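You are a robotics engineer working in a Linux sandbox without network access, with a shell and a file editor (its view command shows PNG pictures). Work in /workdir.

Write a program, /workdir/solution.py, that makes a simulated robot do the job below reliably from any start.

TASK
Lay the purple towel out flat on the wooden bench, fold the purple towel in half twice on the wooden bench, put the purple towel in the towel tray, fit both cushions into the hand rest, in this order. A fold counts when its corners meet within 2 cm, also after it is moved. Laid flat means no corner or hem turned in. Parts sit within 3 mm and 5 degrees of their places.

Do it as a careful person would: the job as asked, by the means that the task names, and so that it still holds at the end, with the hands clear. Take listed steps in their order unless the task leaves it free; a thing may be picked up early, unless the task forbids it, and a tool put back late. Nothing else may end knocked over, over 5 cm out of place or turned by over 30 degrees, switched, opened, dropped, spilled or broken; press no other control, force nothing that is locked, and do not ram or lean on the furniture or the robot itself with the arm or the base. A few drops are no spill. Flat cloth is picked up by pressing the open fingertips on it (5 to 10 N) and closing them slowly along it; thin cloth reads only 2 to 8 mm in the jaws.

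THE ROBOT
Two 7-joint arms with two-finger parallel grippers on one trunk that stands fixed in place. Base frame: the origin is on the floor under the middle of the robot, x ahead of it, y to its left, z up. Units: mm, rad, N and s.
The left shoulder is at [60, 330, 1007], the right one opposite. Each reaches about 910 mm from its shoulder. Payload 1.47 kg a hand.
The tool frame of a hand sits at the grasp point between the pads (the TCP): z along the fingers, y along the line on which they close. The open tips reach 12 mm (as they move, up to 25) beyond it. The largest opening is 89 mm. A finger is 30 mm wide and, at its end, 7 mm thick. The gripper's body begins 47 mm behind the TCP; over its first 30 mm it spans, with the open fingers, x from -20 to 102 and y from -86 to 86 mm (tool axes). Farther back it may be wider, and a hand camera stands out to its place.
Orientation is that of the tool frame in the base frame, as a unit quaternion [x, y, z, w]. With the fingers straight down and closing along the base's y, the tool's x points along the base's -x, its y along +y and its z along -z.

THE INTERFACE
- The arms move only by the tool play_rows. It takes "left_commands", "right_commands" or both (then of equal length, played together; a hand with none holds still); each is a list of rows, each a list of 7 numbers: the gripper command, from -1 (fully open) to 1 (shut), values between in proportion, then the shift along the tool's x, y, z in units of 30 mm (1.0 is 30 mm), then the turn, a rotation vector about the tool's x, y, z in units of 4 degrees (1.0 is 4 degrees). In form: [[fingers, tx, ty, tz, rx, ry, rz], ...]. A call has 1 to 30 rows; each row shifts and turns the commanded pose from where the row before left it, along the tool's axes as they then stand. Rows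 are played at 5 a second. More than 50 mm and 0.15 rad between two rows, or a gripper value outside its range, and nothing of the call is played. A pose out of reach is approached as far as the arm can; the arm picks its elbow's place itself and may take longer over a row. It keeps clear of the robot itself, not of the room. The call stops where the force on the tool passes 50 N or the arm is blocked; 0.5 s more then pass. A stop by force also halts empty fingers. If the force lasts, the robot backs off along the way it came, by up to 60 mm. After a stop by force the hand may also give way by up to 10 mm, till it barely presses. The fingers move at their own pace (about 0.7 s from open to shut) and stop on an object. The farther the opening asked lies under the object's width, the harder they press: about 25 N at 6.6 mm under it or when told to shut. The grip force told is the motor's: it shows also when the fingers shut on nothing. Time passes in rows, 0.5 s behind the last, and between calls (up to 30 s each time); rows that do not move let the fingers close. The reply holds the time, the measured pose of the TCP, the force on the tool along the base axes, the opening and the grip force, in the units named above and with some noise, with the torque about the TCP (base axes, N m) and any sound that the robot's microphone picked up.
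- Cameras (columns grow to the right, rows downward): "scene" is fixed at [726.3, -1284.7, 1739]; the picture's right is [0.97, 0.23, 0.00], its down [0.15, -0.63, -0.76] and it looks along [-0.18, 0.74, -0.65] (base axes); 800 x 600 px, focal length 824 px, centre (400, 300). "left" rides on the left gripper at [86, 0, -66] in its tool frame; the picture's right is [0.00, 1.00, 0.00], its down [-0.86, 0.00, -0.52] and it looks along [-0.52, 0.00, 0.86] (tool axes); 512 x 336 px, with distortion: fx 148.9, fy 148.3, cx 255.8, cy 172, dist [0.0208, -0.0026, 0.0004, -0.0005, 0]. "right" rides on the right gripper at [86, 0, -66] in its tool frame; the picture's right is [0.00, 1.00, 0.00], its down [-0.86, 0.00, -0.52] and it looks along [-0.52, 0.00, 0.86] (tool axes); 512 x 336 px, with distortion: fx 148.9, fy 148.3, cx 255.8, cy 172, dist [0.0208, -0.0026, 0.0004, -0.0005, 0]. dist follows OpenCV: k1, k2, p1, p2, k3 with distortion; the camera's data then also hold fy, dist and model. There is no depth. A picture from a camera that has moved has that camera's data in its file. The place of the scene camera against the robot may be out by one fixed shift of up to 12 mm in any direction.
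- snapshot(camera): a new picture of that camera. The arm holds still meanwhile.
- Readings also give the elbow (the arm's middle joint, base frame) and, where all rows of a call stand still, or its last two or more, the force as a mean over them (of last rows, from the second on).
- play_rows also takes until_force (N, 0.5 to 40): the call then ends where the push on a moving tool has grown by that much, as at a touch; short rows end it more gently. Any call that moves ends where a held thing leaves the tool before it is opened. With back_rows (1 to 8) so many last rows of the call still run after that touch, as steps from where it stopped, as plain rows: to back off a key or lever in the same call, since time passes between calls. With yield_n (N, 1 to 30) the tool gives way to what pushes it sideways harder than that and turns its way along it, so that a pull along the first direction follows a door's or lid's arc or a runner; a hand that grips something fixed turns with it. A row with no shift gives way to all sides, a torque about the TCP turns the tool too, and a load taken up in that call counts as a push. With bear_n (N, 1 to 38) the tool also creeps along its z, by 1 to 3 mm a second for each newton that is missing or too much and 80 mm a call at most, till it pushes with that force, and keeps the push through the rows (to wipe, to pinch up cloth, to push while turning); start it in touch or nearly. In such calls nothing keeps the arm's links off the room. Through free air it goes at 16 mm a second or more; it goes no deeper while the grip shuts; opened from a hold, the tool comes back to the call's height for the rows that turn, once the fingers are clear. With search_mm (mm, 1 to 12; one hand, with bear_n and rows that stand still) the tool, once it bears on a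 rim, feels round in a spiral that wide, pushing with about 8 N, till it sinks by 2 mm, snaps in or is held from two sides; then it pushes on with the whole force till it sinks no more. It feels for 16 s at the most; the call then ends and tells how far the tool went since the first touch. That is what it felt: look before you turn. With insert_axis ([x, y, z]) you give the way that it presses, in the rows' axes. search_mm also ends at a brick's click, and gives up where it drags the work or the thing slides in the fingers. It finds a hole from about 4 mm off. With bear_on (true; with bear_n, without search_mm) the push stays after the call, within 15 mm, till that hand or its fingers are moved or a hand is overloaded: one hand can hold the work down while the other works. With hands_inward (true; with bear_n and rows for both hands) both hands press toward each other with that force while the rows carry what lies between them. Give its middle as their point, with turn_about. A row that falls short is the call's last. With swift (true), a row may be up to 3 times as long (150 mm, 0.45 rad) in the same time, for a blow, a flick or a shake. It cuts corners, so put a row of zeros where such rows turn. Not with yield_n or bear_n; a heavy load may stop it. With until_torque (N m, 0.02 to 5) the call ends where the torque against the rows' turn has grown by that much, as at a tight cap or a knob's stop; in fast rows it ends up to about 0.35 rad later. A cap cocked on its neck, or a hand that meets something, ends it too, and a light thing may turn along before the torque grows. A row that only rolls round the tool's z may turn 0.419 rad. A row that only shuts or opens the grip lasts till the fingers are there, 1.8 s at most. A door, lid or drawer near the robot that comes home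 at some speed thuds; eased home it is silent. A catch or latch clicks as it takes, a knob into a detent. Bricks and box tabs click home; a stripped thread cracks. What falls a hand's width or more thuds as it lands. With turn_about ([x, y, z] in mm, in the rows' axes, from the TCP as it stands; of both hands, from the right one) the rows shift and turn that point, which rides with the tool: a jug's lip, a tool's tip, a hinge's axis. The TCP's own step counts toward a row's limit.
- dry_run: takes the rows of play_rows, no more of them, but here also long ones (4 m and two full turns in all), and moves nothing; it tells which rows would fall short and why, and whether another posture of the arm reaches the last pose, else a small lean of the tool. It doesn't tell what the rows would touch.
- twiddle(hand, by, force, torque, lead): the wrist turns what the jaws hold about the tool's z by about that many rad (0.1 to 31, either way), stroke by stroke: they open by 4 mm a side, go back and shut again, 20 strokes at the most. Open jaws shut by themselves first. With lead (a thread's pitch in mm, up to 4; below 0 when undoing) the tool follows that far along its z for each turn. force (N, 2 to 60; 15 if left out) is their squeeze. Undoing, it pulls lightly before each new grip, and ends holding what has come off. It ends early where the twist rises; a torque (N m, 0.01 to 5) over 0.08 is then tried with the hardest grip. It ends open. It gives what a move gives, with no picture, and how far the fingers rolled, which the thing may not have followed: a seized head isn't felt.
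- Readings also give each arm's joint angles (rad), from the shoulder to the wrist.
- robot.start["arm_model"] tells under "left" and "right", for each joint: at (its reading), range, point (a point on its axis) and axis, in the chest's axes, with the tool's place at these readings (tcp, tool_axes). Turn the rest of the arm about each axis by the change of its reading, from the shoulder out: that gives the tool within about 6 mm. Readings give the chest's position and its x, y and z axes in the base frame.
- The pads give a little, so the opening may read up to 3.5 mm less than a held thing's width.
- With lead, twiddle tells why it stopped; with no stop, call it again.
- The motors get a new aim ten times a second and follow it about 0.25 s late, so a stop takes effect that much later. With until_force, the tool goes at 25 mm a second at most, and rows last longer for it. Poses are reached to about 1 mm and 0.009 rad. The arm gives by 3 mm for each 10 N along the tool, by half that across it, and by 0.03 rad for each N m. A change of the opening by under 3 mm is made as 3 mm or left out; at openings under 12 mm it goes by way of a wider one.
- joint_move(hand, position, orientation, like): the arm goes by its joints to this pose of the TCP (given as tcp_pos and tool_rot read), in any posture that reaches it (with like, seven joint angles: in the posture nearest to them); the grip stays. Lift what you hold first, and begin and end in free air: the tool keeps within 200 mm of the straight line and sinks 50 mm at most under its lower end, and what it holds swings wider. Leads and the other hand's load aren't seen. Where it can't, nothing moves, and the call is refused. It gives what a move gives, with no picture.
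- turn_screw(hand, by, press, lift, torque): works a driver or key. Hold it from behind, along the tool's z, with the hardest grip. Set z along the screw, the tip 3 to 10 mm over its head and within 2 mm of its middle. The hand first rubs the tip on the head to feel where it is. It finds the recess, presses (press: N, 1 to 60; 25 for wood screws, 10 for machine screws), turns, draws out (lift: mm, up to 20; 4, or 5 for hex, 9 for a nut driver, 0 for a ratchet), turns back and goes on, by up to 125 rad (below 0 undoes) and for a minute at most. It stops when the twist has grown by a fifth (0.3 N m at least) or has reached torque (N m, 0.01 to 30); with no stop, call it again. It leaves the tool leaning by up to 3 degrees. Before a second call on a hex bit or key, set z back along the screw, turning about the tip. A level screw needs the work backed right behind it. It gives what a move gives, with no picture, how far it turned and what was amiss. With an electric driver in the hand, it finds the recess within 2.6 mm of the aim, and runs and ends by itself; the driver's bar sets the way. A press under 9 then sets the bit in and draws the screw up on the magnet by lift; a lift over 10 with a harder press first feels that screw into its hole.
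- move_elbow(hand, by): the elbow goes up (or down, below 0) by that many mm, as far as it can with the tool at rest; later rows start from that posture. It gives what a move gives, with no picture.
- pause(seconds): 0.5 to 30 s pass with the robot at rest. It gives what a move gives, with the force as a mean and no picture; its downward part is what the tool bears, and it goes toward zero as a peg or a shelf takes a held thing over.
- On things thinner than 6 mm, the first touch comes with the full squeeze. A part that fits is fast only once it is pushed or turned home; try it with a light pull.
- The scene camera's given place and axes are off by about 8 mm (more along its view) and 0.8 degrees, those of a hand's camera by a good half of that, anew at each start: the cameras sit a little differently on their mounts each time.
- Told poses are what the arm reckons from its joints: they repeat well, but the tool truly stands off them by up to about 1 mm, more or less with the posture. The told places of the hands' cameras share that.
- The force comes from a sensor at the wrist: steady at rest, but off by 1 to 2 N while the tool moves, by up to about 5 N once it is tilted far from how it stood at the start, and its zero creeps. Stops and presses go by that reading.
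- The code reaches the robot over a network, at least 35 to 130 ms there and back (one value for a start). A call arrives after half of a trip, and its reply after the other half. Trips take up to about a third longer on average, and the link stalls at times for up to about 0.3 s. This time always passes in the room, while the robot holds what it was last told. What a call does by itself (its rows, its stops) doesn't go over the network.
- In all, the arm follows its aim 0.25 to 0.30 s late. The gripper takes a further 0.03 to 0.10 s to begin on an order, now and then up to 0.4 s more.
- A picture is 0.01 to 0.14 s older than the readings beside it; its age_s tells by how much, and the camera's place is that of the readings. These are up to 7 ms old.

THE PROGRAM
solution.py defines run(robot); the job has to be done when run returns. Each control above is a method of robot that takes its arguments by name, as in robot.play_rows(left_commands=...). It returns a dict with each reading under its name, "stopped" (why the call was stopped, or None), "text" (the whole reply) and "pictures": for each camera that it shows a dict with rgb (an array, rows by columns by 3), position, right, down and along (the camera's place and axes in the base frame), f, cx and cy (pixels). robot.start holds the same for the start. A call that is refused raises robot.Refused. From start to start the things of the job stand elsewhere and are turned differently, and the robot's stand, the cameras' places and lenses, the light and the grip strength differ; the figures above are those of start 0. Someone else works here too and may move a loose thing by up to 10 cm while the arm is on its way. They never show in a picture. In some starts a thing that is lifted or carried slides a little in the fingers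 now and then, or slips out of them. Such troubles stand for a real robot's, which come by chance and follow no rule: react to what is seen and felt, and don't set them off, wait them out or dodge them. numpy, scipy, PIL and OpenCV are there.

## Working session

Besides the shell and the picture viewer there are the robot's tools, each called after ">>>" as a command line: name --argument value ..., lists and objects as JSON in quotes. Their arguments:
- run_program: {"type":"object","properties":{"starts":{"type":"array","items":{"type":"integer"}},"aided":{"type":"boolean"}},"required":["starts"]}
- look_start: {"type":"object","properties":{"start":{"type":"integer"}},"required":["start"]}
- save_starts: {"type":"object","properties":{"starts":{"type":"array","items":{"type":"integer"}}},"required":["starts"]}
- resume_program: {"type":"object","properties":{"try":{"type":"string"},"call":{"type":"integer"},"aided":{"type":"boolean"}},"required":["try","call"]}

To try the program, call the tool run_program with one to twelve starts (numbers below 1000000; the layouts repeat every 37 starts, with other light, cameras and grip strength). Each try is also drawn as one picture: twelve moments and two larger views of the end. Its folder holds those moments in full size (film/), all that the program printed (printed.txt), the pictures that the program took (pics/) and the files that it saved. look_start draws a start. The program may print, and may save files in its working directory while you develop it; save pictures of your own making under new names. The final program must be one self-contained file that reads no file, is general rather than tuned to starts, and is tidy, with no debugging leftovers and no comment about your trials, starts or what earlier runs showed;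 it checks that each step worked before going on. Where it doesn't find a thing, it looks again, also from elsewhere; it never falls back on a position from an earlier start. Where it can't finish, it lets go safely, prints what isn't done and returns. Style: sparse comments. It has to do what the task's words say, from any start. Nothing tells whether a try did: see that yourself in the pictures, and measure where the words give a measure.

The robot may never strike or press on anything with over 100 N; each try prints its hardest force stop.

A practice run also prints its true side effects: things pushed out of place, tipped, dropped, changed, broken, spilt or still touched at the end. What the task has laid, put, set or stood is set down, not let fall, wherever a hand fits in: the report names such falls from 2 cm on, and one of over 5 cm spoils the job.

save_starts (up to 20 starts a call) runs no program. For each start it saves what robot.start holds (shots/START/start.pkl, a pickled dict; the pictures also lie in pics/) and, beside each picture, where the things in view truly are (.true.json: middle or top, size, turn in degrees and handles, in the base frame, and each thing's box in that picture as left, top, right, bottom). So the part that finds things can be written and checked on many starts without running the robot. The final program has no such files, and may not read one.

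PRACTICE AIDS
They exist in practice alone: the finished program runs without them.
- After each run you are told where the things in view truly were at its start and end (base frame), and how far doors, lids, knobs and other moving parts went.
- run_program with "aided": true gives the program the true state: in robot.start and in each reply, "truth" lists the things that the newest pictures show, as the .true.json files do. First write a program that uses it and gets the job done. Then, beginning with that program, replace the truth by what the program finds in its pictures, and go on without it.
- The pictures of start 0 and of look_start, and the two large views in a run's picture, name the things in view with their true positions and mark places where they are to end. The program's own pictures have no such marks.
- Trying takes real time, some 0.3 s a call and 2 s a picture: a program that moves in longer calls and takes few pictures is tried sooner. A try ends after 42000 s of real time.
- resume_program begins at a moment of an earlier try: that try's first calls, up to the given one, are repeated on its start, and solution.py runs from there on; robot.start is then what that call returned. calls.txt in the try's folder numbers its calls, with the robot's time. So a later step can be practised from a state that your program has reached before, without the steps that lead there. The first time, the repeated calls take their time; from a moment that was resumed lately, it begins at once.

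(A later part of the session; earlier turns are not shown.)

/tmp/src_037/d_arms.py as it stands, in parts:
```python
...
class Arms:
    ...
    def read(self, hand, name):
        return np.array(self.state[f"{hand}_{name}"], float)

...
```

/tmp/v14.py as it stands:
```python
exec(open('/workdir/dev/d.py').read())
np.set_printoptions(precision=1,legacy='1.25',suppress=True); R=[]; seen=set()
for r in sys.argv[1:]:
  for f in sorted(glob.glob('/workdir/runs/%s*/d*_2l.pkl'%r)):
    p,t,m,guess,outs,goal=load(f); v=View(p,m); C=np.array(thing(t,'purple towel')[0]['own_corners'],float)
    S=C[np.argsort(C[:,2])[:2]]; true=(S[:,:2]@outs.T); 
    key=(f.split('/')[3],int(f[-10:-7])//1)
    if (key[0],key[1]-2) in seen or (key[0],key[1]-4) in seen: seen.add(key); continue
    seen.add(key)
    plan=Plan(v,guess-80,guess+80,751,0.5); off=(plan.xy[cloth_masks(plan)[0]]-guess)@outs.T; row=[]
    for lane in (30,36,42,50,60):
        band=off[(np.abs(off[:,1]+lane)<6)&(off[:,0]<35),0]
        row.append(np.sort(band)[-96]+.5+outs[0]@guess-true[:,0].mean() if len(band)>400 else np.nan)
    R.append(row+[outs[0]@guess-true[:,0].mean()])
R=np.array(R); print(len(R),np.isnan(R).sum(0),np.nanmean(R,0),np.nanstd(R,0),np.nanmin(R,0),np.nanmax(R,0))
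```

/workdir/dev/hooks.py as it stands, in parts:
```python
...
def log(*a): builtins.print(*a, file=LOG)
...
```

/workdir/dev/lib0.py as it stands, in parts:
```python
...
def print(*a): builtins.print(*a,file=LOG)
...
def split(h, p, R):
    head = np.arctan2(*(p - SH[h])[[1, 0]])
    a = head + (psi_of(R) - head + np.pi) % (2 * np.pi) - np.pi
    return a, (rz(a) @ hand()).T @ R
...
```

```bash
cd /workdir && cat >> /tmp/v14.py <<'E'
print(np.sort(R[:,2])); print(np.sort(R[:,-1])); print(np.sort(R[:,2]-R[:,-1]))
E
sed -i 's/true\[:,0\].mean()/true[:,0].max()/g; s/S=C\[np.argsort(C\[:,2\])\[:2\]\]/S=C[np.argsort(-(C[:,:2]@outs[0])+3*C[:,2])[:2]]/' /tmp/v14.py; python3 /tmp/v14.py 041 037 036 035
```

```text
59 [0 0 0 0 0 0] [ 2.   2.2  2.6  3.3  4.1 12.7] [1.9 2.2 2.6 3.3 4.2 3.3] [-2.9 -3.1 -3.4 -4.1 -4.1  6.5] [ 5.9  6.8 10.  13.2 16.1 19.3]
[-3.4 -2.9 -2.5 -1.  -0.7 -0.6 -0.6 -0.6 -0.3 -0.1  0.5  0.5  0.9  1.   1.   1.1  1.1  1.3  1.5  1.6  1.6  1.7  1.8  1.8  1.9  2.   2.1  2.4  2.5  2.6  2.7  2.8  2.9  3.1  3.1  3.1  3.2  3.2  3.4
  3.4  3.8  3.8  3.9  4.   4.1  4.2  4.2  4.2  4.3  4.4  4.7  5.2  5.4  5.8  6.4  6.9  7.6  9.1 10. ]
[ 6.5  6.7  6.7  7.2  7.2  8.1  8.3  8.8  8.9  8.9  9.4  9.5  9.9  9.9 10.2 10.3 10.5 10.6 10.9 10.9 11.4 11.8 11.8 11.8 12.3 12.4 12.5 12.6 12.8 13.1 13.1 13.4 13.5 13.5 13.6 13.6 13.8 14.1 14.2
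 14.4 14.5 14.7 14.9 14.9 15.1 15.3 15.4 15.5 15.7 15.8 15.9 16.2 17.5 18.  18.2 18.5 18.7 19.1 19.3]
[-16.7 -16.  -14.8 -14.1 -14.1 -13.8 -13.  -12.9 -12.9 -12.8 -12.7 -12.2 -12.  -11.9 -11.9 -11.8 -11.8 -11.5 -11.5 -11.3 -11.3 -11.  -10.9 -10.9 -10.5 -10.4 -10.1 -10.1 -10.   -9.9  -9.5  -9.4  -9.4
  -9.4  -9.4  -9.2  -9.2  -9.1  -9.1  -9.1  -9.   -8.9  -8.8  -8.8  -8.8  -8.4  -8.3  -8.1  -7.8  -7.6  -7.4  -7.4  -7.2  -7.2  -6.8  -6.3  -5.7  -5.5  -4.9]
```

```bash
cd /workdir && for f in runs/041*/log.txt; do awk -v s=${f:14:2} '/survey/{top=$NF} /^V /{p=1} p&&/ (down|shut|turned) t=/{sub(/wall=[0-9]+ /,""); sub(/sw[0-9]+ /,""); sub(/t=[0-9.]+ /,""); sub(/^\[[0-9]+\] /,""); printf "%s | ", $0} p&&/ turned t=/{print s, top; p=0}' $f | sed 's/  */ /g; s/| turned r \[[^]]*\]//' ; done | cut -c1-220
```

```text
down r [533.7 -98.7 761.9 88. -8.3 0.3] F[-0.8 -0.4 4.5] w82.5 g2 | shut r [511.7 -97.9 771. 88.1 -27.1 1.2] F[-2.5 -0.9 9.1] w14.8 g23  F[-0.1 0.2 0.7] w13.6 g21 | shut r [ 445.2 -458.5 786.4 43.8 0.1 0. ] F[0.3 0.1 3.3
```

```bash
cd /workdir && python3 - <<'E'
import glob,re,ast,numpy as np
for f in sorted(glob.glob('/workdir/runs/041_start*/log.txt'),key=lambda f:int(f.split('start')[1].split('/')[0])):
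    L=open(f).read().split('\n'); s=f.split('start')[1].split('/')[0]
    top=[l.split()[-1] for l in L if 'survey' in l][0]
    for i,l in enumerate(L):
        if l.startswith('V '):
            o=[]
            for x in L[i:i+22]:
                m=re.match(r'\[\d+\] (down|shut|turned) .* r \[([^\]]*)\].* F\[([^\]]*)\] w([\d.]+)',x)
                if m and len(o)<3: o.append('z%s F%s w%s'%(m.group(2).split()[2],re.sub(' +',' ',m.group(3)),m.group(4)))
            sides=[x for x in L[:i] if 'sides' in x][-1]
            T=[x for x in L[:i] if ' T [[' in x][-1]
            print(s,top,' | '.join(o),sides[8:],T.split()[-1])
E
```

```text
0 739.9 z761.9 F-0.8 -0.4 4.5 w82.5 | z771. F-2.5 -0.9 9.1 w14.8 | z785.3 F-0.1 0.2 0.7 w13.6 [203.5 140.2 195.8 142.5] 5.5 0.98 774
0 739.9 z761.7 F 0.2 -0.2 4.8 w82.5 | z770.1 F-0.7 0.8 8.8 w15.6 | z785.7 F 0. -0.2 0.7 w13.9 [201.1 136.5 193.  139.4] 4.0 0.97 772
3 739.7 z761.1 F-0.1 0.3 4.1 w82.8 | z770.3 F-1.8 1.6 6.4 w20.4 | z785.8 F-0.4 0.4 -0.5 w15.1 [204.5 138.9 199.  144.3] 5.0 0.97 784
3 739.7 z761.2 F-0.2 -0.4 2.9 w82.8 | z771.1 F-0.2 0. 7.1 w14.8 | z784.7 F0. 0.2 0.6 w10.9 [206.5 137.7 193.  141.7] 4.2 0.99 772
6 740.0 z761.9 F 0.1 -0.1 3.2 w82.4 | z771.4 F-0.5 1.3 5.8 w18.4 | z785. F-0.3 0.5 0.2 w14.0 [202.5 135.8 194.6 141.8] 4.7 0.98 775
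6 740.0 z761.2 F-0.6 0. 3.9 w82.8 | z771. F-2.1 0.1 7.1 w20.4 | z786.1 F-0.4 0.2 -0.9 w13.6 [209.2 136.7 197.4 146.4] 5.3 0.99 777
10 739.8 z761.8 F 0.2 -1.4 3.6 w82.4 | z770.9 F-1.8 -0.3 7.9 w14.4 | z784.6 F 0.3 -0.9 0.4 w13.7 [202.2 133.9 195.2 140.3] 4.3 0.96 775
10 739.8 z761.4 F-1.2 -1.1 4.4 w82.4 | z771.2 F-2.1 -1.3 10.1 w12.7 | z784.2 F 0.1 -0.5 0.9 w11.2 [211.1 136.4 196.  145.3] 4.3 0.98 770
15 739.8 z761.4 F-0.4 -1.1 5.  w82.4 | z771.1 F-1.2 1.4 7.6 w17.6 | z785.1 F-0.3 -0.1 0.  w14.0 [206.2 139.5 194.2 141.3] 4.4 0.98 774
17 739.4 z760.9 F-0.8 -1.4 4.4 w82.4 | z769.7 F-2.4 -1.6 6.1 w20.2 | z785.9 F-0.3 -0.2 -0.7 w14.4 [202.2 137.  196.5 138.5] 4.0 0.96 772
28 739.9 z761.4 F-0.1 -1. 5.2 w82.9 | z769.9 F-2.2 1.2 8.4 w17.3 | z786.4 F 0. -0.9 -0.1 w13.1 [204.4 143.5 197.1 141.3] 6.5 0.99 777
28 739.9 z761.2 F-0.8 -1.1 5.2 w82.6 | z771.6 F-2.9 0.9 10.3 w15.4 | z784.7 F-0.4 -0.8 0.  w13.1 [208.6 136.5 197.3 144.6] 5.2 0.99 778
33 739.5 z761.4 F 0. -0.3 3.3 w82.8 | z770.6 F 0.8 -0.5 7.1 w18.0 | z783.5 F-0.5 0.3 0.7 w15.2 [205.  134.7 197.5 144.1] 7.0 0.98 781
54 739.8 z761.5 F-0.7 0.7 2.7 w82.3 | z771.3 F-1.2 -0.8 7.1 w14.5 | z785.4 F0. 0.5 0.4 w13.6 [203.4 133.4 195.5 144.7] 5.7 0.99 782
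63 740.1 z761.7 F-0.8 -1.4 5.7 w82.4 | z771.4 F-2. -0.6 7.9 w14.4 | z785. F-0.4 0.5 0.1 w13.2 [204.1 142.9 194.2 143.3] 7.3 1.0 774
63 740.1 z761.5 F-1. -1.2 5.4 w82.4 | z770.2 F-0.7 0.4 6.3 w17.6 | z785.6 F0.1 0.6 0.2 w14.4 [202.6 133.9 195.5 139.5] 4.5 0.97 773
71 739.6 z761.6 F 0.1 -0.1 3.7 w82.5 | z770.4 F-2. -0.5 7.  w18.5 | z785. F-1.2 0.4 1.1 w13.7 [203.3 135.1 194.5 140.8] 4.9 0.97 775
71 739.6 z761.3 F0.6 0.1 3.5 w82.5 | z770.5 F-1.1 -1.2 7.2 w18.1 | z784.1 F-0.4 0.1 0.7 w14.8 [208.9 137.7 193.4 141.4] 4.1 0.99 775
```

```bash
cd /workdir && wc -l src/* && cat src/h_fold.py src/z_run.py
```

```text
  167 src/a_vision.py
   78 src/b_plan.py
   81 src/c_things.py
  178 src/c_towel.py
  188 src/d_arms.py
  115 src/f_cell.py
  257 src/g_cloth.py
  187 src/h_fold.py
  176 src/i_cushions.py
   12 src/z_run.py
 1439 total


# For no, one and two folds: the outline's size, its leeway, how far it may stray from straight, and the least fill.
SHAPES = [((LONG - 4, SHORT - 1), (15, 11), 8.5, 0.965), ((LONG + 2, 136), (18, 17), 12, 0.9), ((203, 143), (16, 16), 13, 0.85)]


class Spoilt(Exception):
    pass


class Folder(Cloth):
    """Folds the towel twice and lays it in its tray."""

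    def check(self, hand, turn, corner, outs, layers, limit):
        """Looks straight down on a stack of corners, which has to be even."""
        cell, ahead = self.cell, 14 * (ray(turn) @ outs.sum(0) < 0)
        cell.move({hand: pose(raised(corner + (ahead - LENS[0]) * ray(turn), cell.top + 85), turn)})
        stagger = stagger_in(cell.picture(hand), cell.top + 5 * layers, corner, outs)
        keep("k%03d_%d%s" % (DEV["calls"], layers, hand[0]), (DEV["pic"], DEV["truth"], cell.mount[hand], corner, outs))  # dev
        note("check", hand, layers, stagger)  # dev
        if norm(stagger / limit) > P.get("strict", 1):
            raise Spoilt

    def fold(self, grips, layers, aim):
        """Carries each corner in an arc to its mate; grips gives corner, mate and the lifted hem's way for each hand.

        Over the mates the hands look again, and aim turns what they see into better goals.
        """
        cell, bites = self.cell, {}
        depth, inset, clear = ((36, 18, 10), (46, 30, 3))[layers - 1]
        for hand, (corner, mate, hem) in grips.items():
            bite = bites[hand] = Bite(corner + hem * inset, unit(mate - corner), depth, 2 * (layers - 1))
            bite.turn = wrist_turn(hand, bite.spot, bite.turn, near=bearing(-hem) if len(grips) == 2 else None)
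        if not self.pinch(bites, layers):
            return False
        mates = {hand: mate for hand, (_, mate, _) in grips.items()}
        outs = {hand: np.array([bites[hand].still, -hem]) for hand, (_, _, hem) in grips.items()}
        goals = {hand: mates[hand] - (44, inset - P.get("skew", -3) * (layers - 1)) @ outs[hand] for hand in grips}

        def room(lean):
            return min(slack(hand, cell.over(goals[hand] + 44 * bite.still, 25, 0, -bite.still * lean)) for hand, bite in bites.items())

        def arc(angles):
            return {hand: [cell.over(bite.spot + (goals[hand] - bite.spot) * (1 - np.cos(a)) / 2,
                                     0.4 * norm(goals[hand] - bite.spot) * np.sin(a) + 3 * layers + (3.5 * layers + 3 + clear) * a / np.pi,
                                     bite.turn, bite.still * lean * min(np.cos(a), 0)) for a in np.radians(angles)] for hand, bite in bites.items()}

        lean = next((lean for lean in range(22, 0, -2) if room(lean) > 2), 0)
        note("lean", lean)  # dev
        for angles in (np.linspace(22.5, 180, 8), [160, 180], [160, 180]):
            cell.move(arc(angles), 30)
            note("down")  # dev
            if not self.holds(grips):
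                break
            views = {}
            for hand in grips:
                views[hand] = cell.picture(hand)
                keep("d%03d_%d%s" % (DEV["calls"], layers, hand[0]), (DEV["pic"], DEV["truth"], cell.mount[hand], mates[hand], outs[hand], goals[hand]))  # dev
                mates[hand] = corner_in(views[hand], cell.top + 6 * layers - 1, mates[hand], outs[hand])
            before, goals = goals, aim(views, mates, outs, goals)
            note("mate", mates, [goals[hand] - before[hand] for hand in grips])  # dev
            if all(norm(goals[hand] - before[hand]) < 7 for hand in grips):
                break
        cell.move(arc([180]), 5)
        note("drawn")  # dev
        openings = np.arange(8 + 5 * layers, depth + 10 + 10 * layers, 7.0)
        cell.trace({hand: self.scoop(goals[hand] - 2 * layers * bite.still, -bite.still, bite.turn, openings, cell.top + 6 * layers + clear, lean)
                    for hand, bite in bites.items()}, openings)
        note("opened")  # dev
        cell.move({hand: pose(cell.at(hand)[:3] + raised(8 * bite.still, 75), bite.turn) for hand, bite in bites.items()}, 20)
        note("released")  # dev
        for hand, bite in bites.items():
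            self.check(hand, bite.turn, mates[hand], outs[hand][::-1] if layers == 1 else outs[hand], 2 * layers, ((18, 14), (20, 18))[layers - 1])
        return True

    def fold_forward(self, towel, corners):
        near_left, near_right, far_right, far_left = corners

        def aim(views, mates, outs, goals):
            # The next fold pushes the upper layer out at its end, so that layer is laid a little to the right.
            middle = sum(mates.values()) / 2
            way = bearing(mates["left"] - mates["right"]) - 90
            return {hand: middle + turned(np.array([35 + side * P.get("k", 6), side * (LONG / 2 - 17) - P.get("s", 7.5)]), way) for hand, side in SIDE.items()}

        hem = unit(far_right - far_left)
        self.middle = (corners.mean(0) + corners[:2].mean(0)) / 2
        return self.fold({"left": (far_left, near_left, hem), "right": (far_right, near_right, -hem)}, 1, aim)

    def fold_across(self, towel, corners):
        near_left, near_right, far_right, far_left = corners
        stripe = FIRST_STRIPE[towel.white(near_left, far_left) > towel.white(near_right, far_right)]

        def aim(views, mates, outs, goals):
            # How much cloth the pinch has taken up varies; the first stripe behind it tells.
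            goal, (ahead, aside) = goals["left"], outs["left"]
            plan = Plan(views["left"], goal - 100, goal + 100, self.cell.top + 23, 0.5)
            gap = stripe_in(plan, goal + 8 * aside, -ahead, stripe - 54, stripe - 8)
            note("stripe", stripe, gap)  # dev
            return {"left": goal + ahead * ((mates["left"] - goal) @ ahead - (stripe + P.get("over2", 5) - gap if gap else 33))}

        self.middle = (corners.mean(0) + corners[1:3].mean(0)) / 2
        return self.fold({"left": (near_left, near_right, unit(far_left - near_left))}, 2, aim)

    def scoop(self, pivot, inward, turn, openings, floor, leans):
        """Poses in which the inner finger stays over the pivot while the outer one slides along the floor."""
        stations = []
        for opening, lean in np.broadcast(openings, np.radians(leans)):
            tips = raised(pivot - inward * opening / 2 * np.cos(lean), floor + (7 + opening / 2) * np.sin(lean))
            at = pose(tips, turn, inward * np.degrees(lean))
            stations.append(shifted(at, -frame(at)[:, 2] * tip_length(opening)))
        return np.array(stations)

    def carry(self, towel, corners):
        """Takes the folded towel by its far side and tows it over the tray's rim; its layers would shift if it hung free."""
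        cell, tray, middle, depth = self.cell, self.tray, corners.mean(0), P.get("depth", 66)
        end = corners[2:].mean(0)
        inward, back = unit(middle - end), ray(wrap(tray.turn, 180) + 90)
        pivot, swing = end + inward * depth + unit(corners[2] - corners[3]) * P.get("aside", 30), wrap(bearing(back) - bearing(inward))
        turn = bearing(inward) + 90
        turn += wrist_turns({"right": [(pivot, turn), (tray.middle, turn + swing)]})["right"]
        openings = np.arange(depth + 16, 19, -6.0)
        firm, light = np.degrees(np.arcsin(np.minimum([[13], [16]] / (openings + 7), 0.57)))
        stations = self.scoop(pivot, inward, turn, openings, cell.top - 1, firm)
        cell.jaws["right"], self.middle = openings[0], middle
        if cell.travel({"right": shifted(stations[0], [0, 0, 45])}) and cell.move({"right": stations[0]}, 9):
            note("down")  # dev
            cell.trace({"right": np.repeat(stations, 2, 0)}, np.repeat(openings, 2))
            cell.grip(["right"], 0)
        note("shut")  # dev
        if not 10.5 < cell.width("right") < 35:
            self.let_go({"right": inward})
            return False

        def towed(place, height, part=1.0):
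            # The layers stay put as long as the bend at the fingertips stays the same.
            lean = P.get("tilt", 25) - np.degrees(np.arcsin((height - 8) / (150 - depth)))
            return cell.over(place, height, turn + swing * part, lean * turned(inward, swing * part))

        low, high = P.get("low", 25), P.get("high", 55)
        goal = tray.middle + turned(pivot - middle, swing) - 8 * back
        gate, swing = goal + 193 * back, swing - P.get("over", 10)
        head = turned(inward, swing)
        bend = [towed(pivot - 20 * inward + 25 * (turned(back, swing * part) - back), low, part) for part in (0, 0.33, 0.67, 1)]
        cell.move({"right": bend}, 15)
        note("turned")  # dev
        cell.move({"right": towed(gate, high)}, 20)
        note("gate")  # dev
        cell.move({"right": towed(goal + 45 * back, high)}, 15)
        note("over")  # dev
        stations = self.scoop(goal, head, turn + swing, openings, cell.top + 6, light)[:1:-1]
        cell.move({"right": stations[0]}, 10)
        self.middle = tray.middle
        note("in")  # dev
        cell.trace({"right": stations}, openings[:1:-1])
        note("opened")  # dev
        cell.shift(["right"], [0, 0, 70], 20)
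        note("released")  # dev
        self.tray = tray = cell.locate(tray_in, "towel tray", 300, tray.middle)[0]
        keep_pic("tray")  # dev
        towel = self.look(4)
        note("inside", np.abs(tray.own(towel.line)).max(0) - TRAY[:2] / 2, tray.own(towel.middle))  # dev
        if (np.abs(tray.own(towel.line)) > TRAY[:2] / 2 - 4).any():
            raise Spoilt
        self.check("right", 125, towel.quad()[0][0] + 15 * across(back), np.array([across(back), back]), 4, 19)
        return True

    def stow(self):
        """Looks, then takes the next step that the towel's shape allows; a spoilt fold is opened again."""
        steps, done = (self.fold_forward, self.fold_across, self.carry), 0
        for _ in range(P.get("ops", 70)):
            if done == 2:
                self.tray = self.cell.locate(tray_in, "towel tray", 330, self.tray and self.tray.middle)[0]
            towel = self.look(2 ** done)
            corners = towel.shaped(*SHAPES[done])
            try:
                if corners is not None:
                    done += steps[done](towel, corners)
                elif done:
                    raise Spoilt
                else:
                    self.open_up(towel)
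            except Spoilt:
                note("spoilt", done)  # dev
                done, self.loose = 0, ray(135 if self.in_tray(self.middle) else -135)
            if done == len(steps):
                return self.tray
        raise Unfinished("the towel would not lie evenly")


def run(robot):
    cell, undone = Cell(robot), ["the towel is not folded twice and in its tray", "the cushions are not both in the hand rest"]
    try:
        cell.survey()
        tray = Folder(cell).stow()
        undone.pop(0)
        Fitter(cell, tray).fit()
    except (Unfinished, robot.Refused) as reason:
        print(f"Stopped ({reason}): {', and '.join(undone)}.")
    cell.withdraw()
```

```bash
cd /workdir && cat src/g_cloth.py
```

```text
class Bite:
    """A pinch at the cloth's edge: the inner finger stands depth inside it, the outer one just off it."""

    def __init__(self, edge, inward, depth, lean=0.0):
        self.still, self.lean = inward, inward * lean
        self.opening = depth + 11
        self.start = edge + inward * (depth - self.opening / 2)
        self.spot = edge + inward * (depth - 2)
        self.turn = bearing(inward) + 90

    def astride(self, tip, depth):
        """Sets the fingers down on both sides of a tip instead."""
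        self.start = self.spot = tip.point - depth * tip.out
        self.still, self.turn = np.zeros(2), self.turn - 90


class Cloth:
    """Finds the towel and lays it out flat."""

    def __init__(self, cell):
        self.cell = cell
        self.middle = np.array([460.0, 200.0])
        self.tray = None
        self.held_at = []
        self.missed = []
        self.heaped = True
        self.spreads = []
        self.loose = None
        self.layered = False

    def look(self, layers=1):
        cell, height = self.cell, 380 if layers == 1 else 300
        for _ in range(5):
            aim = np.clip(self.middle, (420, -550), (600, 200))
            towel = towel_in(cell.look(HANDS[int(aim[1] < -130)], aim, height), cell.top + 5 * layers, self.tray)
            if towel is None:
                self.middle, height = np.array([500.0, -400 if aim[1] > -130 else 100]), 400
                continue
            self.middle = (towel.line.min(0) + towel.line.max(0)) / 2
            if (np.abs(np.clip(self.middle, (420, -550), (600, 200)) - aim) < (60, 170)).all():
                note_towel(towel)  # dev
                return towel
        raise Unfinished("the towel is not in sight")

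    def pinch(self, bites, layers=1, light=False):
        """Presses the open fingertips on the cloth and sweeps its edge up; lets go again unless every hand holds some.

        A light pinch tends to take only the top one of several layers.
        """
        cell, sides = self.cell, {hand: bite.still for hand, bite in bites.items()}
        force, rows = (P.get("light", 2), 10) if light and not self.missed else (5 + 2 * layers, 5)
        note("force", force)  # dev
        for hand, bite in bites.items():
            cell.jaws[hand] = opening = bite.opening
        if cell.travel({hand: cell.over(b.start, 8 + 4 * layers + 0.4 * norm(b.lean), b.turn, b.lean) for hand, b in bites.items()}):
            cell.grip(bites, *[opening] * rows, bear_n=force)
            note("press")  # dev
            close_up(bites, "press", layers)  # dev
            cell.sweep(sides, opening, 0, bear_n=force)
            note("shut")  # dev
            close_up(bites, "shut", layers)  # dev
        missed = [bite.spot for hand, bite in bites.items() if not 5 * layers - 3 < cell.width(hand) < 25]
        self.missed = self.missed[-3:] + missed if missed else []
        if missed:
            self.let_go(sides)
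        return not missed

    def holds(self, hands):
        return all(self.cell.width(hand) > 1.2 for hand in hands)

    def let_go(self, sides):
        """Opens away from the side on which the cloth lies."""
        self.cell.sweep(sides, min(map(self.cell.width, sides)), 50)
        note("opened")  # dev
        self.cell.shift(sides, [0, 0, 75], 26)
        note("released")  # dev

    def misses(self, tip):
        return sum(norm(tip.point - 25 * tip.out - spot) < 25 for spot in self.missed)

    def strain(self, hand, tip):
        """How much the arm falls short of a tip with its fingers upright."""
        return max(12 - slack(hand, self.cell.over(tip.point - 13 * tip.out, 106, 0)), 0)

    def reaches(self, hand, tip):
        return self.strain(hand, tip) < 42

    def in_tray(self, point):
        return self.tray is not None and self.tray.gap(point) < 25

    def bite(self, hand, tip):
        """A narrow tip is taken astride, and so is one that the hand has to lean toward; a miss changes the way."""
        if self.in_tray(tip.point):
            return Bite(tip.point - 87 * tip.out, tip.out, 45)
        bite = Bite(tip.point, -tip.out, 45)
        bite.lean = self.cell.stretched(hand, bite.start, 106, 0)[4:]
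        narrow, far = tip.grade < 0.3 and tip.angle < 82, bite.lean @ tip.out > 4
        if tip.slant >= 45 and (narrow or far) != (self.misses(tip) % 2 == 1):
            bite.astride(tip, 13 if narrow else 18)
        return bite

    def lane(self, hand):
        """The two ends of the stretch along which one hand trails the towel."""
        y = self.cell.place[1]
        return np.array([[460, 240], [470, y - 200]] if hand == "left" else [[460, y - 200], [480, 70]])

    def drag(self, towel, tip):
        """Pulls the heap out along the bench by one tip; anything else is hung out by it first."""
        cell, hand = self.cell, "left" if self.reaches("left", tip) and tip.point[1] > -235 else "right"
        bite, (origin, goal) = self.bite(hand, tip), self.lane(hand)
        direct = self.heaped and hand == "left" and min(towel.middle[1], bite.spot[1]) > goal[1] + 150
        pull = unit(goal - (towel.middle if direct else origin))
        swing = wrap(bearing(pull) - bearing(tip.out))
        bite.turn += wrist_turns({hand: [(bite.spot, bite.turn), (goal, bite.turn + swing)]})[hand]
        note("drag", hand, bite.spot, goal, round(bite.turn), round(swing), bite.still.any(), direct)  # dev
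        self.held_at = []
        if not self.pinch({hand: bite}, light=self.layered):
            return
        self.spreads, self.loose = [], None
        if direct:
            way = [(bite.spot + 0.15 * (goal - bite.spot), 60, 0.3), (goal - 40 * pull, 60, 1), (goal, 10, 1)]
            cell.move({hand: [cell.stretched(hand, p, z, bite.turn + swing * part) for p, z, part in way]}, 35)
        else:
            above = [460, np.clip(towel.middle[1], -150, 240) if hand == "left" else min(towel.middle[1], -50)]
            askew = -np.sign(bite.turn + swing - heading(hand, origin)) * P.get("askew", 0)
            cell.move({hand: cell.stretched(hand, above, 400, bite.turn + (swing + askew) / 2)}, 35)
            self.trail(hand, bite.turn + swing, askew)
        note("dragged")  # dev
        self.heaped = False
        self.held_at = [cell.at(hand)[:2] + pull * 20] if self.holds([hand]) and tip.grade > 0.3 else []
        self.middle = goal - 170 * pull
        self.let_go({hand: -pull * norm(bite.still)})

    def trail(self, hand, turn, askew=0.0):
        """Lets the towel hang free from one hand, then lays it down across the bench; laid askew, it hides fewer corners."""
        origin, goal = self.lane(hand)
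        way = [(1, 490, 1), (1, 455, 1), (0.35, 175, 1), (0.1, 70, 0.3), (0, 10, 0)]
        if self.holds([hand]):
            self.cell.move({hand: [self.cell.stretched(hand, goal + back * (origin - goal), height, turn + askew * part)
                                   for back, height, part in way]}, 35)

    def spread(self, towel, tips, length):
        """Lifts a hem by two places, pulls it taut and lays the towel down away from the robot."""
        cell, tips, drop = self.cell, dict(zip(HANDS, tips)), LONG * SHORT / length
        # Unless held by a long hem, the towel is laid aslant, so that both hands can get at one next.
        angle, end = (0, cell.place + (110, 0)) if length == LONG else (20, np.array([535, cell.place[1] / 3 - 4]) + drop * np.array([0.55, 0.2]))
        flips = length != DIAGONAL and (towel.middle - tips["left"].point) @ across(tips["left"].point - tips["right"].point) < 0
        bites, swings, stations = {hand: self.bite(hand, tip) for hand, tip in tips.items()}, {}, {}
        span = min(norm(bites["left"].spot - bites["right"].spot) + 5, length - 65)
        for hand, side in SIDE.items():
            tip, bite = tips[hand], bites[hand]
            out = angle + side * (180 - tip.slant if flips else tip.slant)
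            swings[hand] = wrap(out - bearing(tip.out)) + side * 2 * tip.slant * flips
            way = cell.place + side * span / 2 * ray(angle + 90) - bite.spot
            stations[hand] = [(bite.spot + way * part, bite.turn + swings[hand] * part) for part in (0, 0.5, 1)]
        for hand, extra in wrist_turns(stations).items():
            bites[hand].turn += extra
        note("spread", [(b.spot, round(b.turn), round(swings[h]), b.still.any(), tips[h].slant) for h, b in bites.items()], length, flips)  # dev
        self.held_at, self.spreads = [], self.spreads + [length]
        if not self.pinch(bites, light=self.layered):
            return

        def through(span, *stations, **options):
            cell.move({hand: [cell.stretched(hand, end + turned(np.array([-back, aside + side * span / 2]), angle), height,
                                             bites[hand].turn + swings[hand] * part, -ray(angle) * max(height - 35, 0) / 11)
                              for back, aside, height, part in stations] for hand, side in SIDE.items()}, **options)
            return self.holds(HANDS)

        # A hem held by one corner only is drawn toward that corner, so that its loose end trails out.
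        toward = np.sign(tips["left"].slant - tips["right"].slant)
        last = np.clip(end[1] + toward * (LONG - 50 - span) / 2, -span / 2 - 10, span / 2 + 10) - end[1] if toward else 0
        first = last - 90 * toward
        held = through(span, (drop + 40, first, drop + 10, 0.8), step=40)
        note("lifted")  # dev
        held = held and through(span + 40 if toward else length - 35, (drop + 40, first, drop + 10, 0.8), step=5, until_force=3)
        note("taut")  # dev
        span = norm(cell.at("left")[:2] - cell.at("right")[:2]) - 6
        # If it has to be done again and again, the lower hem is brushed over the bench, so that it can't tuck under.
        landing = [(drop + 80, first, drop - 20, 0.9), (drop - 40, first, drop - 75, 0.9)] if length == LONG and len(self.spreads) > 2 else [(drop + 30, first, drop - 30, 0.9)]
        if held:
            through(span, *landing, (75, last - 30 * toward, 35, 1), (0, last, 11, 1), step=25)
        note("laid")  # dev
        self.middle = cell.place
        holding = [hand for hand in HANDS if self.holds([hand])]
        if len(holding) == 1 and cell.at(holding[0])[2] > cell.top + 90:
            hand, other = holding[0], HANDS[holding[0] == "left"]
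            cell.jaws[other] = OPEN
            cell.move({other: cell.parked(other)})
            self.trail(hand, cell.at(hand)[3])
            return self.let_go({hand: np.subtract(*self.lane(hand))})
        outward = {hand: ray(angle + side * tips[hand].slant) for hand, side in SIDE.items()}
        self.held_at = [cell.at(hand)[:2] + 25 * outward[hand] for hand in holding if tips[hand].slant >= 45]
        self.let_go({hand: -outward[hand] * norm(bites[hand].still) for hand in HANDS})

    def just_held(self, tip):
        return max([1 - norm(tip.point - p) / 150 for p in self.held_at if norm(tip.point - p) < 45], default=0)

    def trust(self, tip):
        return max(tip.grade, 0.4 * self.just_held(tip)) * 0.7 ** self.misses(tip)

    def edges(self, towel):
        """Pairs of places on one hem, with that hem's length and how much a spread by them promises."""
        for a in (tip for tip in towel.tips if tip.sure > 0.3):
            for b, length in product(towel.tips, (LONG, SHORT)):
                gap, seen = norm(a.point - b.point), a.runs[a.side(length)]
                at_fold = abs(seen - gap) < 25 and seen < length - 30 and b.grade < 0.4
                if 0.65 * length < gap < length + 15 and not at_fold:
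                    worth = 1 if length == LONG else 0.1 if self.spreads[-1:] == [SHORT] else 0.6
                    likely = max(self.trust(b), 0.5 * (seen > length - 30 and b.angle < 140) * 0.7 ** self.misses(b))
                    if b.sure > 0.3 and (a.white == b.white) != (length == SHORT):
                        likely *= 0.3
                    facing = a.points_at(b, length, 28) * (1 - b.sure * (1 - b.points_at(a, length, 35)))
                    yield a, b, length, worth * self.trust(a) * likely * facing * min(gap / (length - 30), 1) ** 2
            if 250 < a.runs[a.long] < LONG - 15:
                b = a.hem_end(towel.line, LONG if towel.area > 0.65 * LONG * SHORT else 225)
                gap = norm(a.point - b.point)
                yield a, b, LONG, self.trust(a) * 0.7 ** self.misses(b) * (gap > 215) * (0.04 + gap / 1700) * 0.7 ** max(len(self.spreads) - 1, 0)

    def diagonals(self, towel):
        """The two ends of a towel that was hung out by a corner."""
        for a, b in combinations(towel.tips, 2):
            gap = norm(a.point - b.point)
            if gap > 400 and not self.spreads and not self.misses(a) + self.misses(b) > 1:
                yield a.end(b), b.end(a), DIAGONAL, gap / 1000

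    def best_edge(self, pairs):
        best, choice = 0.07, None
        for a, b, length, score in pairs:
            for tips in ((a, b), (b, a)):
                room = elbow_room(*(tip.point - 30 * tip.out for tip in tips))
                merit = score * (1 - max(map(self.strain, HANDS, tips)) / 100)
                if merit > best and room > 140 and all(map(self.reaches, HANDS, tips)):
                    best, choice = merit, (tips, length)
        return choice

    def best_tip(self, towel):
        def merit(tip):
            if self.loose is not None:
                return (1 + (tip.point - towel.middle) @ self.loose / 200) * 0.8 ** self.misses(tip)
            if self.heaped and towel.area < 0.33 * LONG * SHORT:
                return (0.3 * tip.grade + (tip.point - towel.middle) @ ray(-15) / 100) * 0.7 ** self.misses(tip)
            return self.trust(tip) * (1 - 0.5 * self.just_held(tip)) + norm(tip.point - towel.middle) / 1000 * 0.7 ** self.misses(tip)
        tips = [tip for tip in towel.tips if any(self.reaches(hand, tip) for hand in HANDS)]
        if not tips:
            raise Unfinished("the towel is out of reach")
        return max(tips, key=merit)

    def open_up(self, towel):
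        """One step toward flat; a spoilt fold, or a towel spread several times in vain, is hung out by a corner."""
        self.layered = (self.layered or self.loose is not None) and towel.area < 0.58 * LONG * SHORT
        edge = self.loose is None and len(self.spreads) < 6 and (self.best_edge(self.edges(towel)) or self.best_edge(self.diagonals(towel)))
        if edge:
            self.spread(towel, *edge)
        else:
            self.drag(towel, self.best_tip(towel))
```

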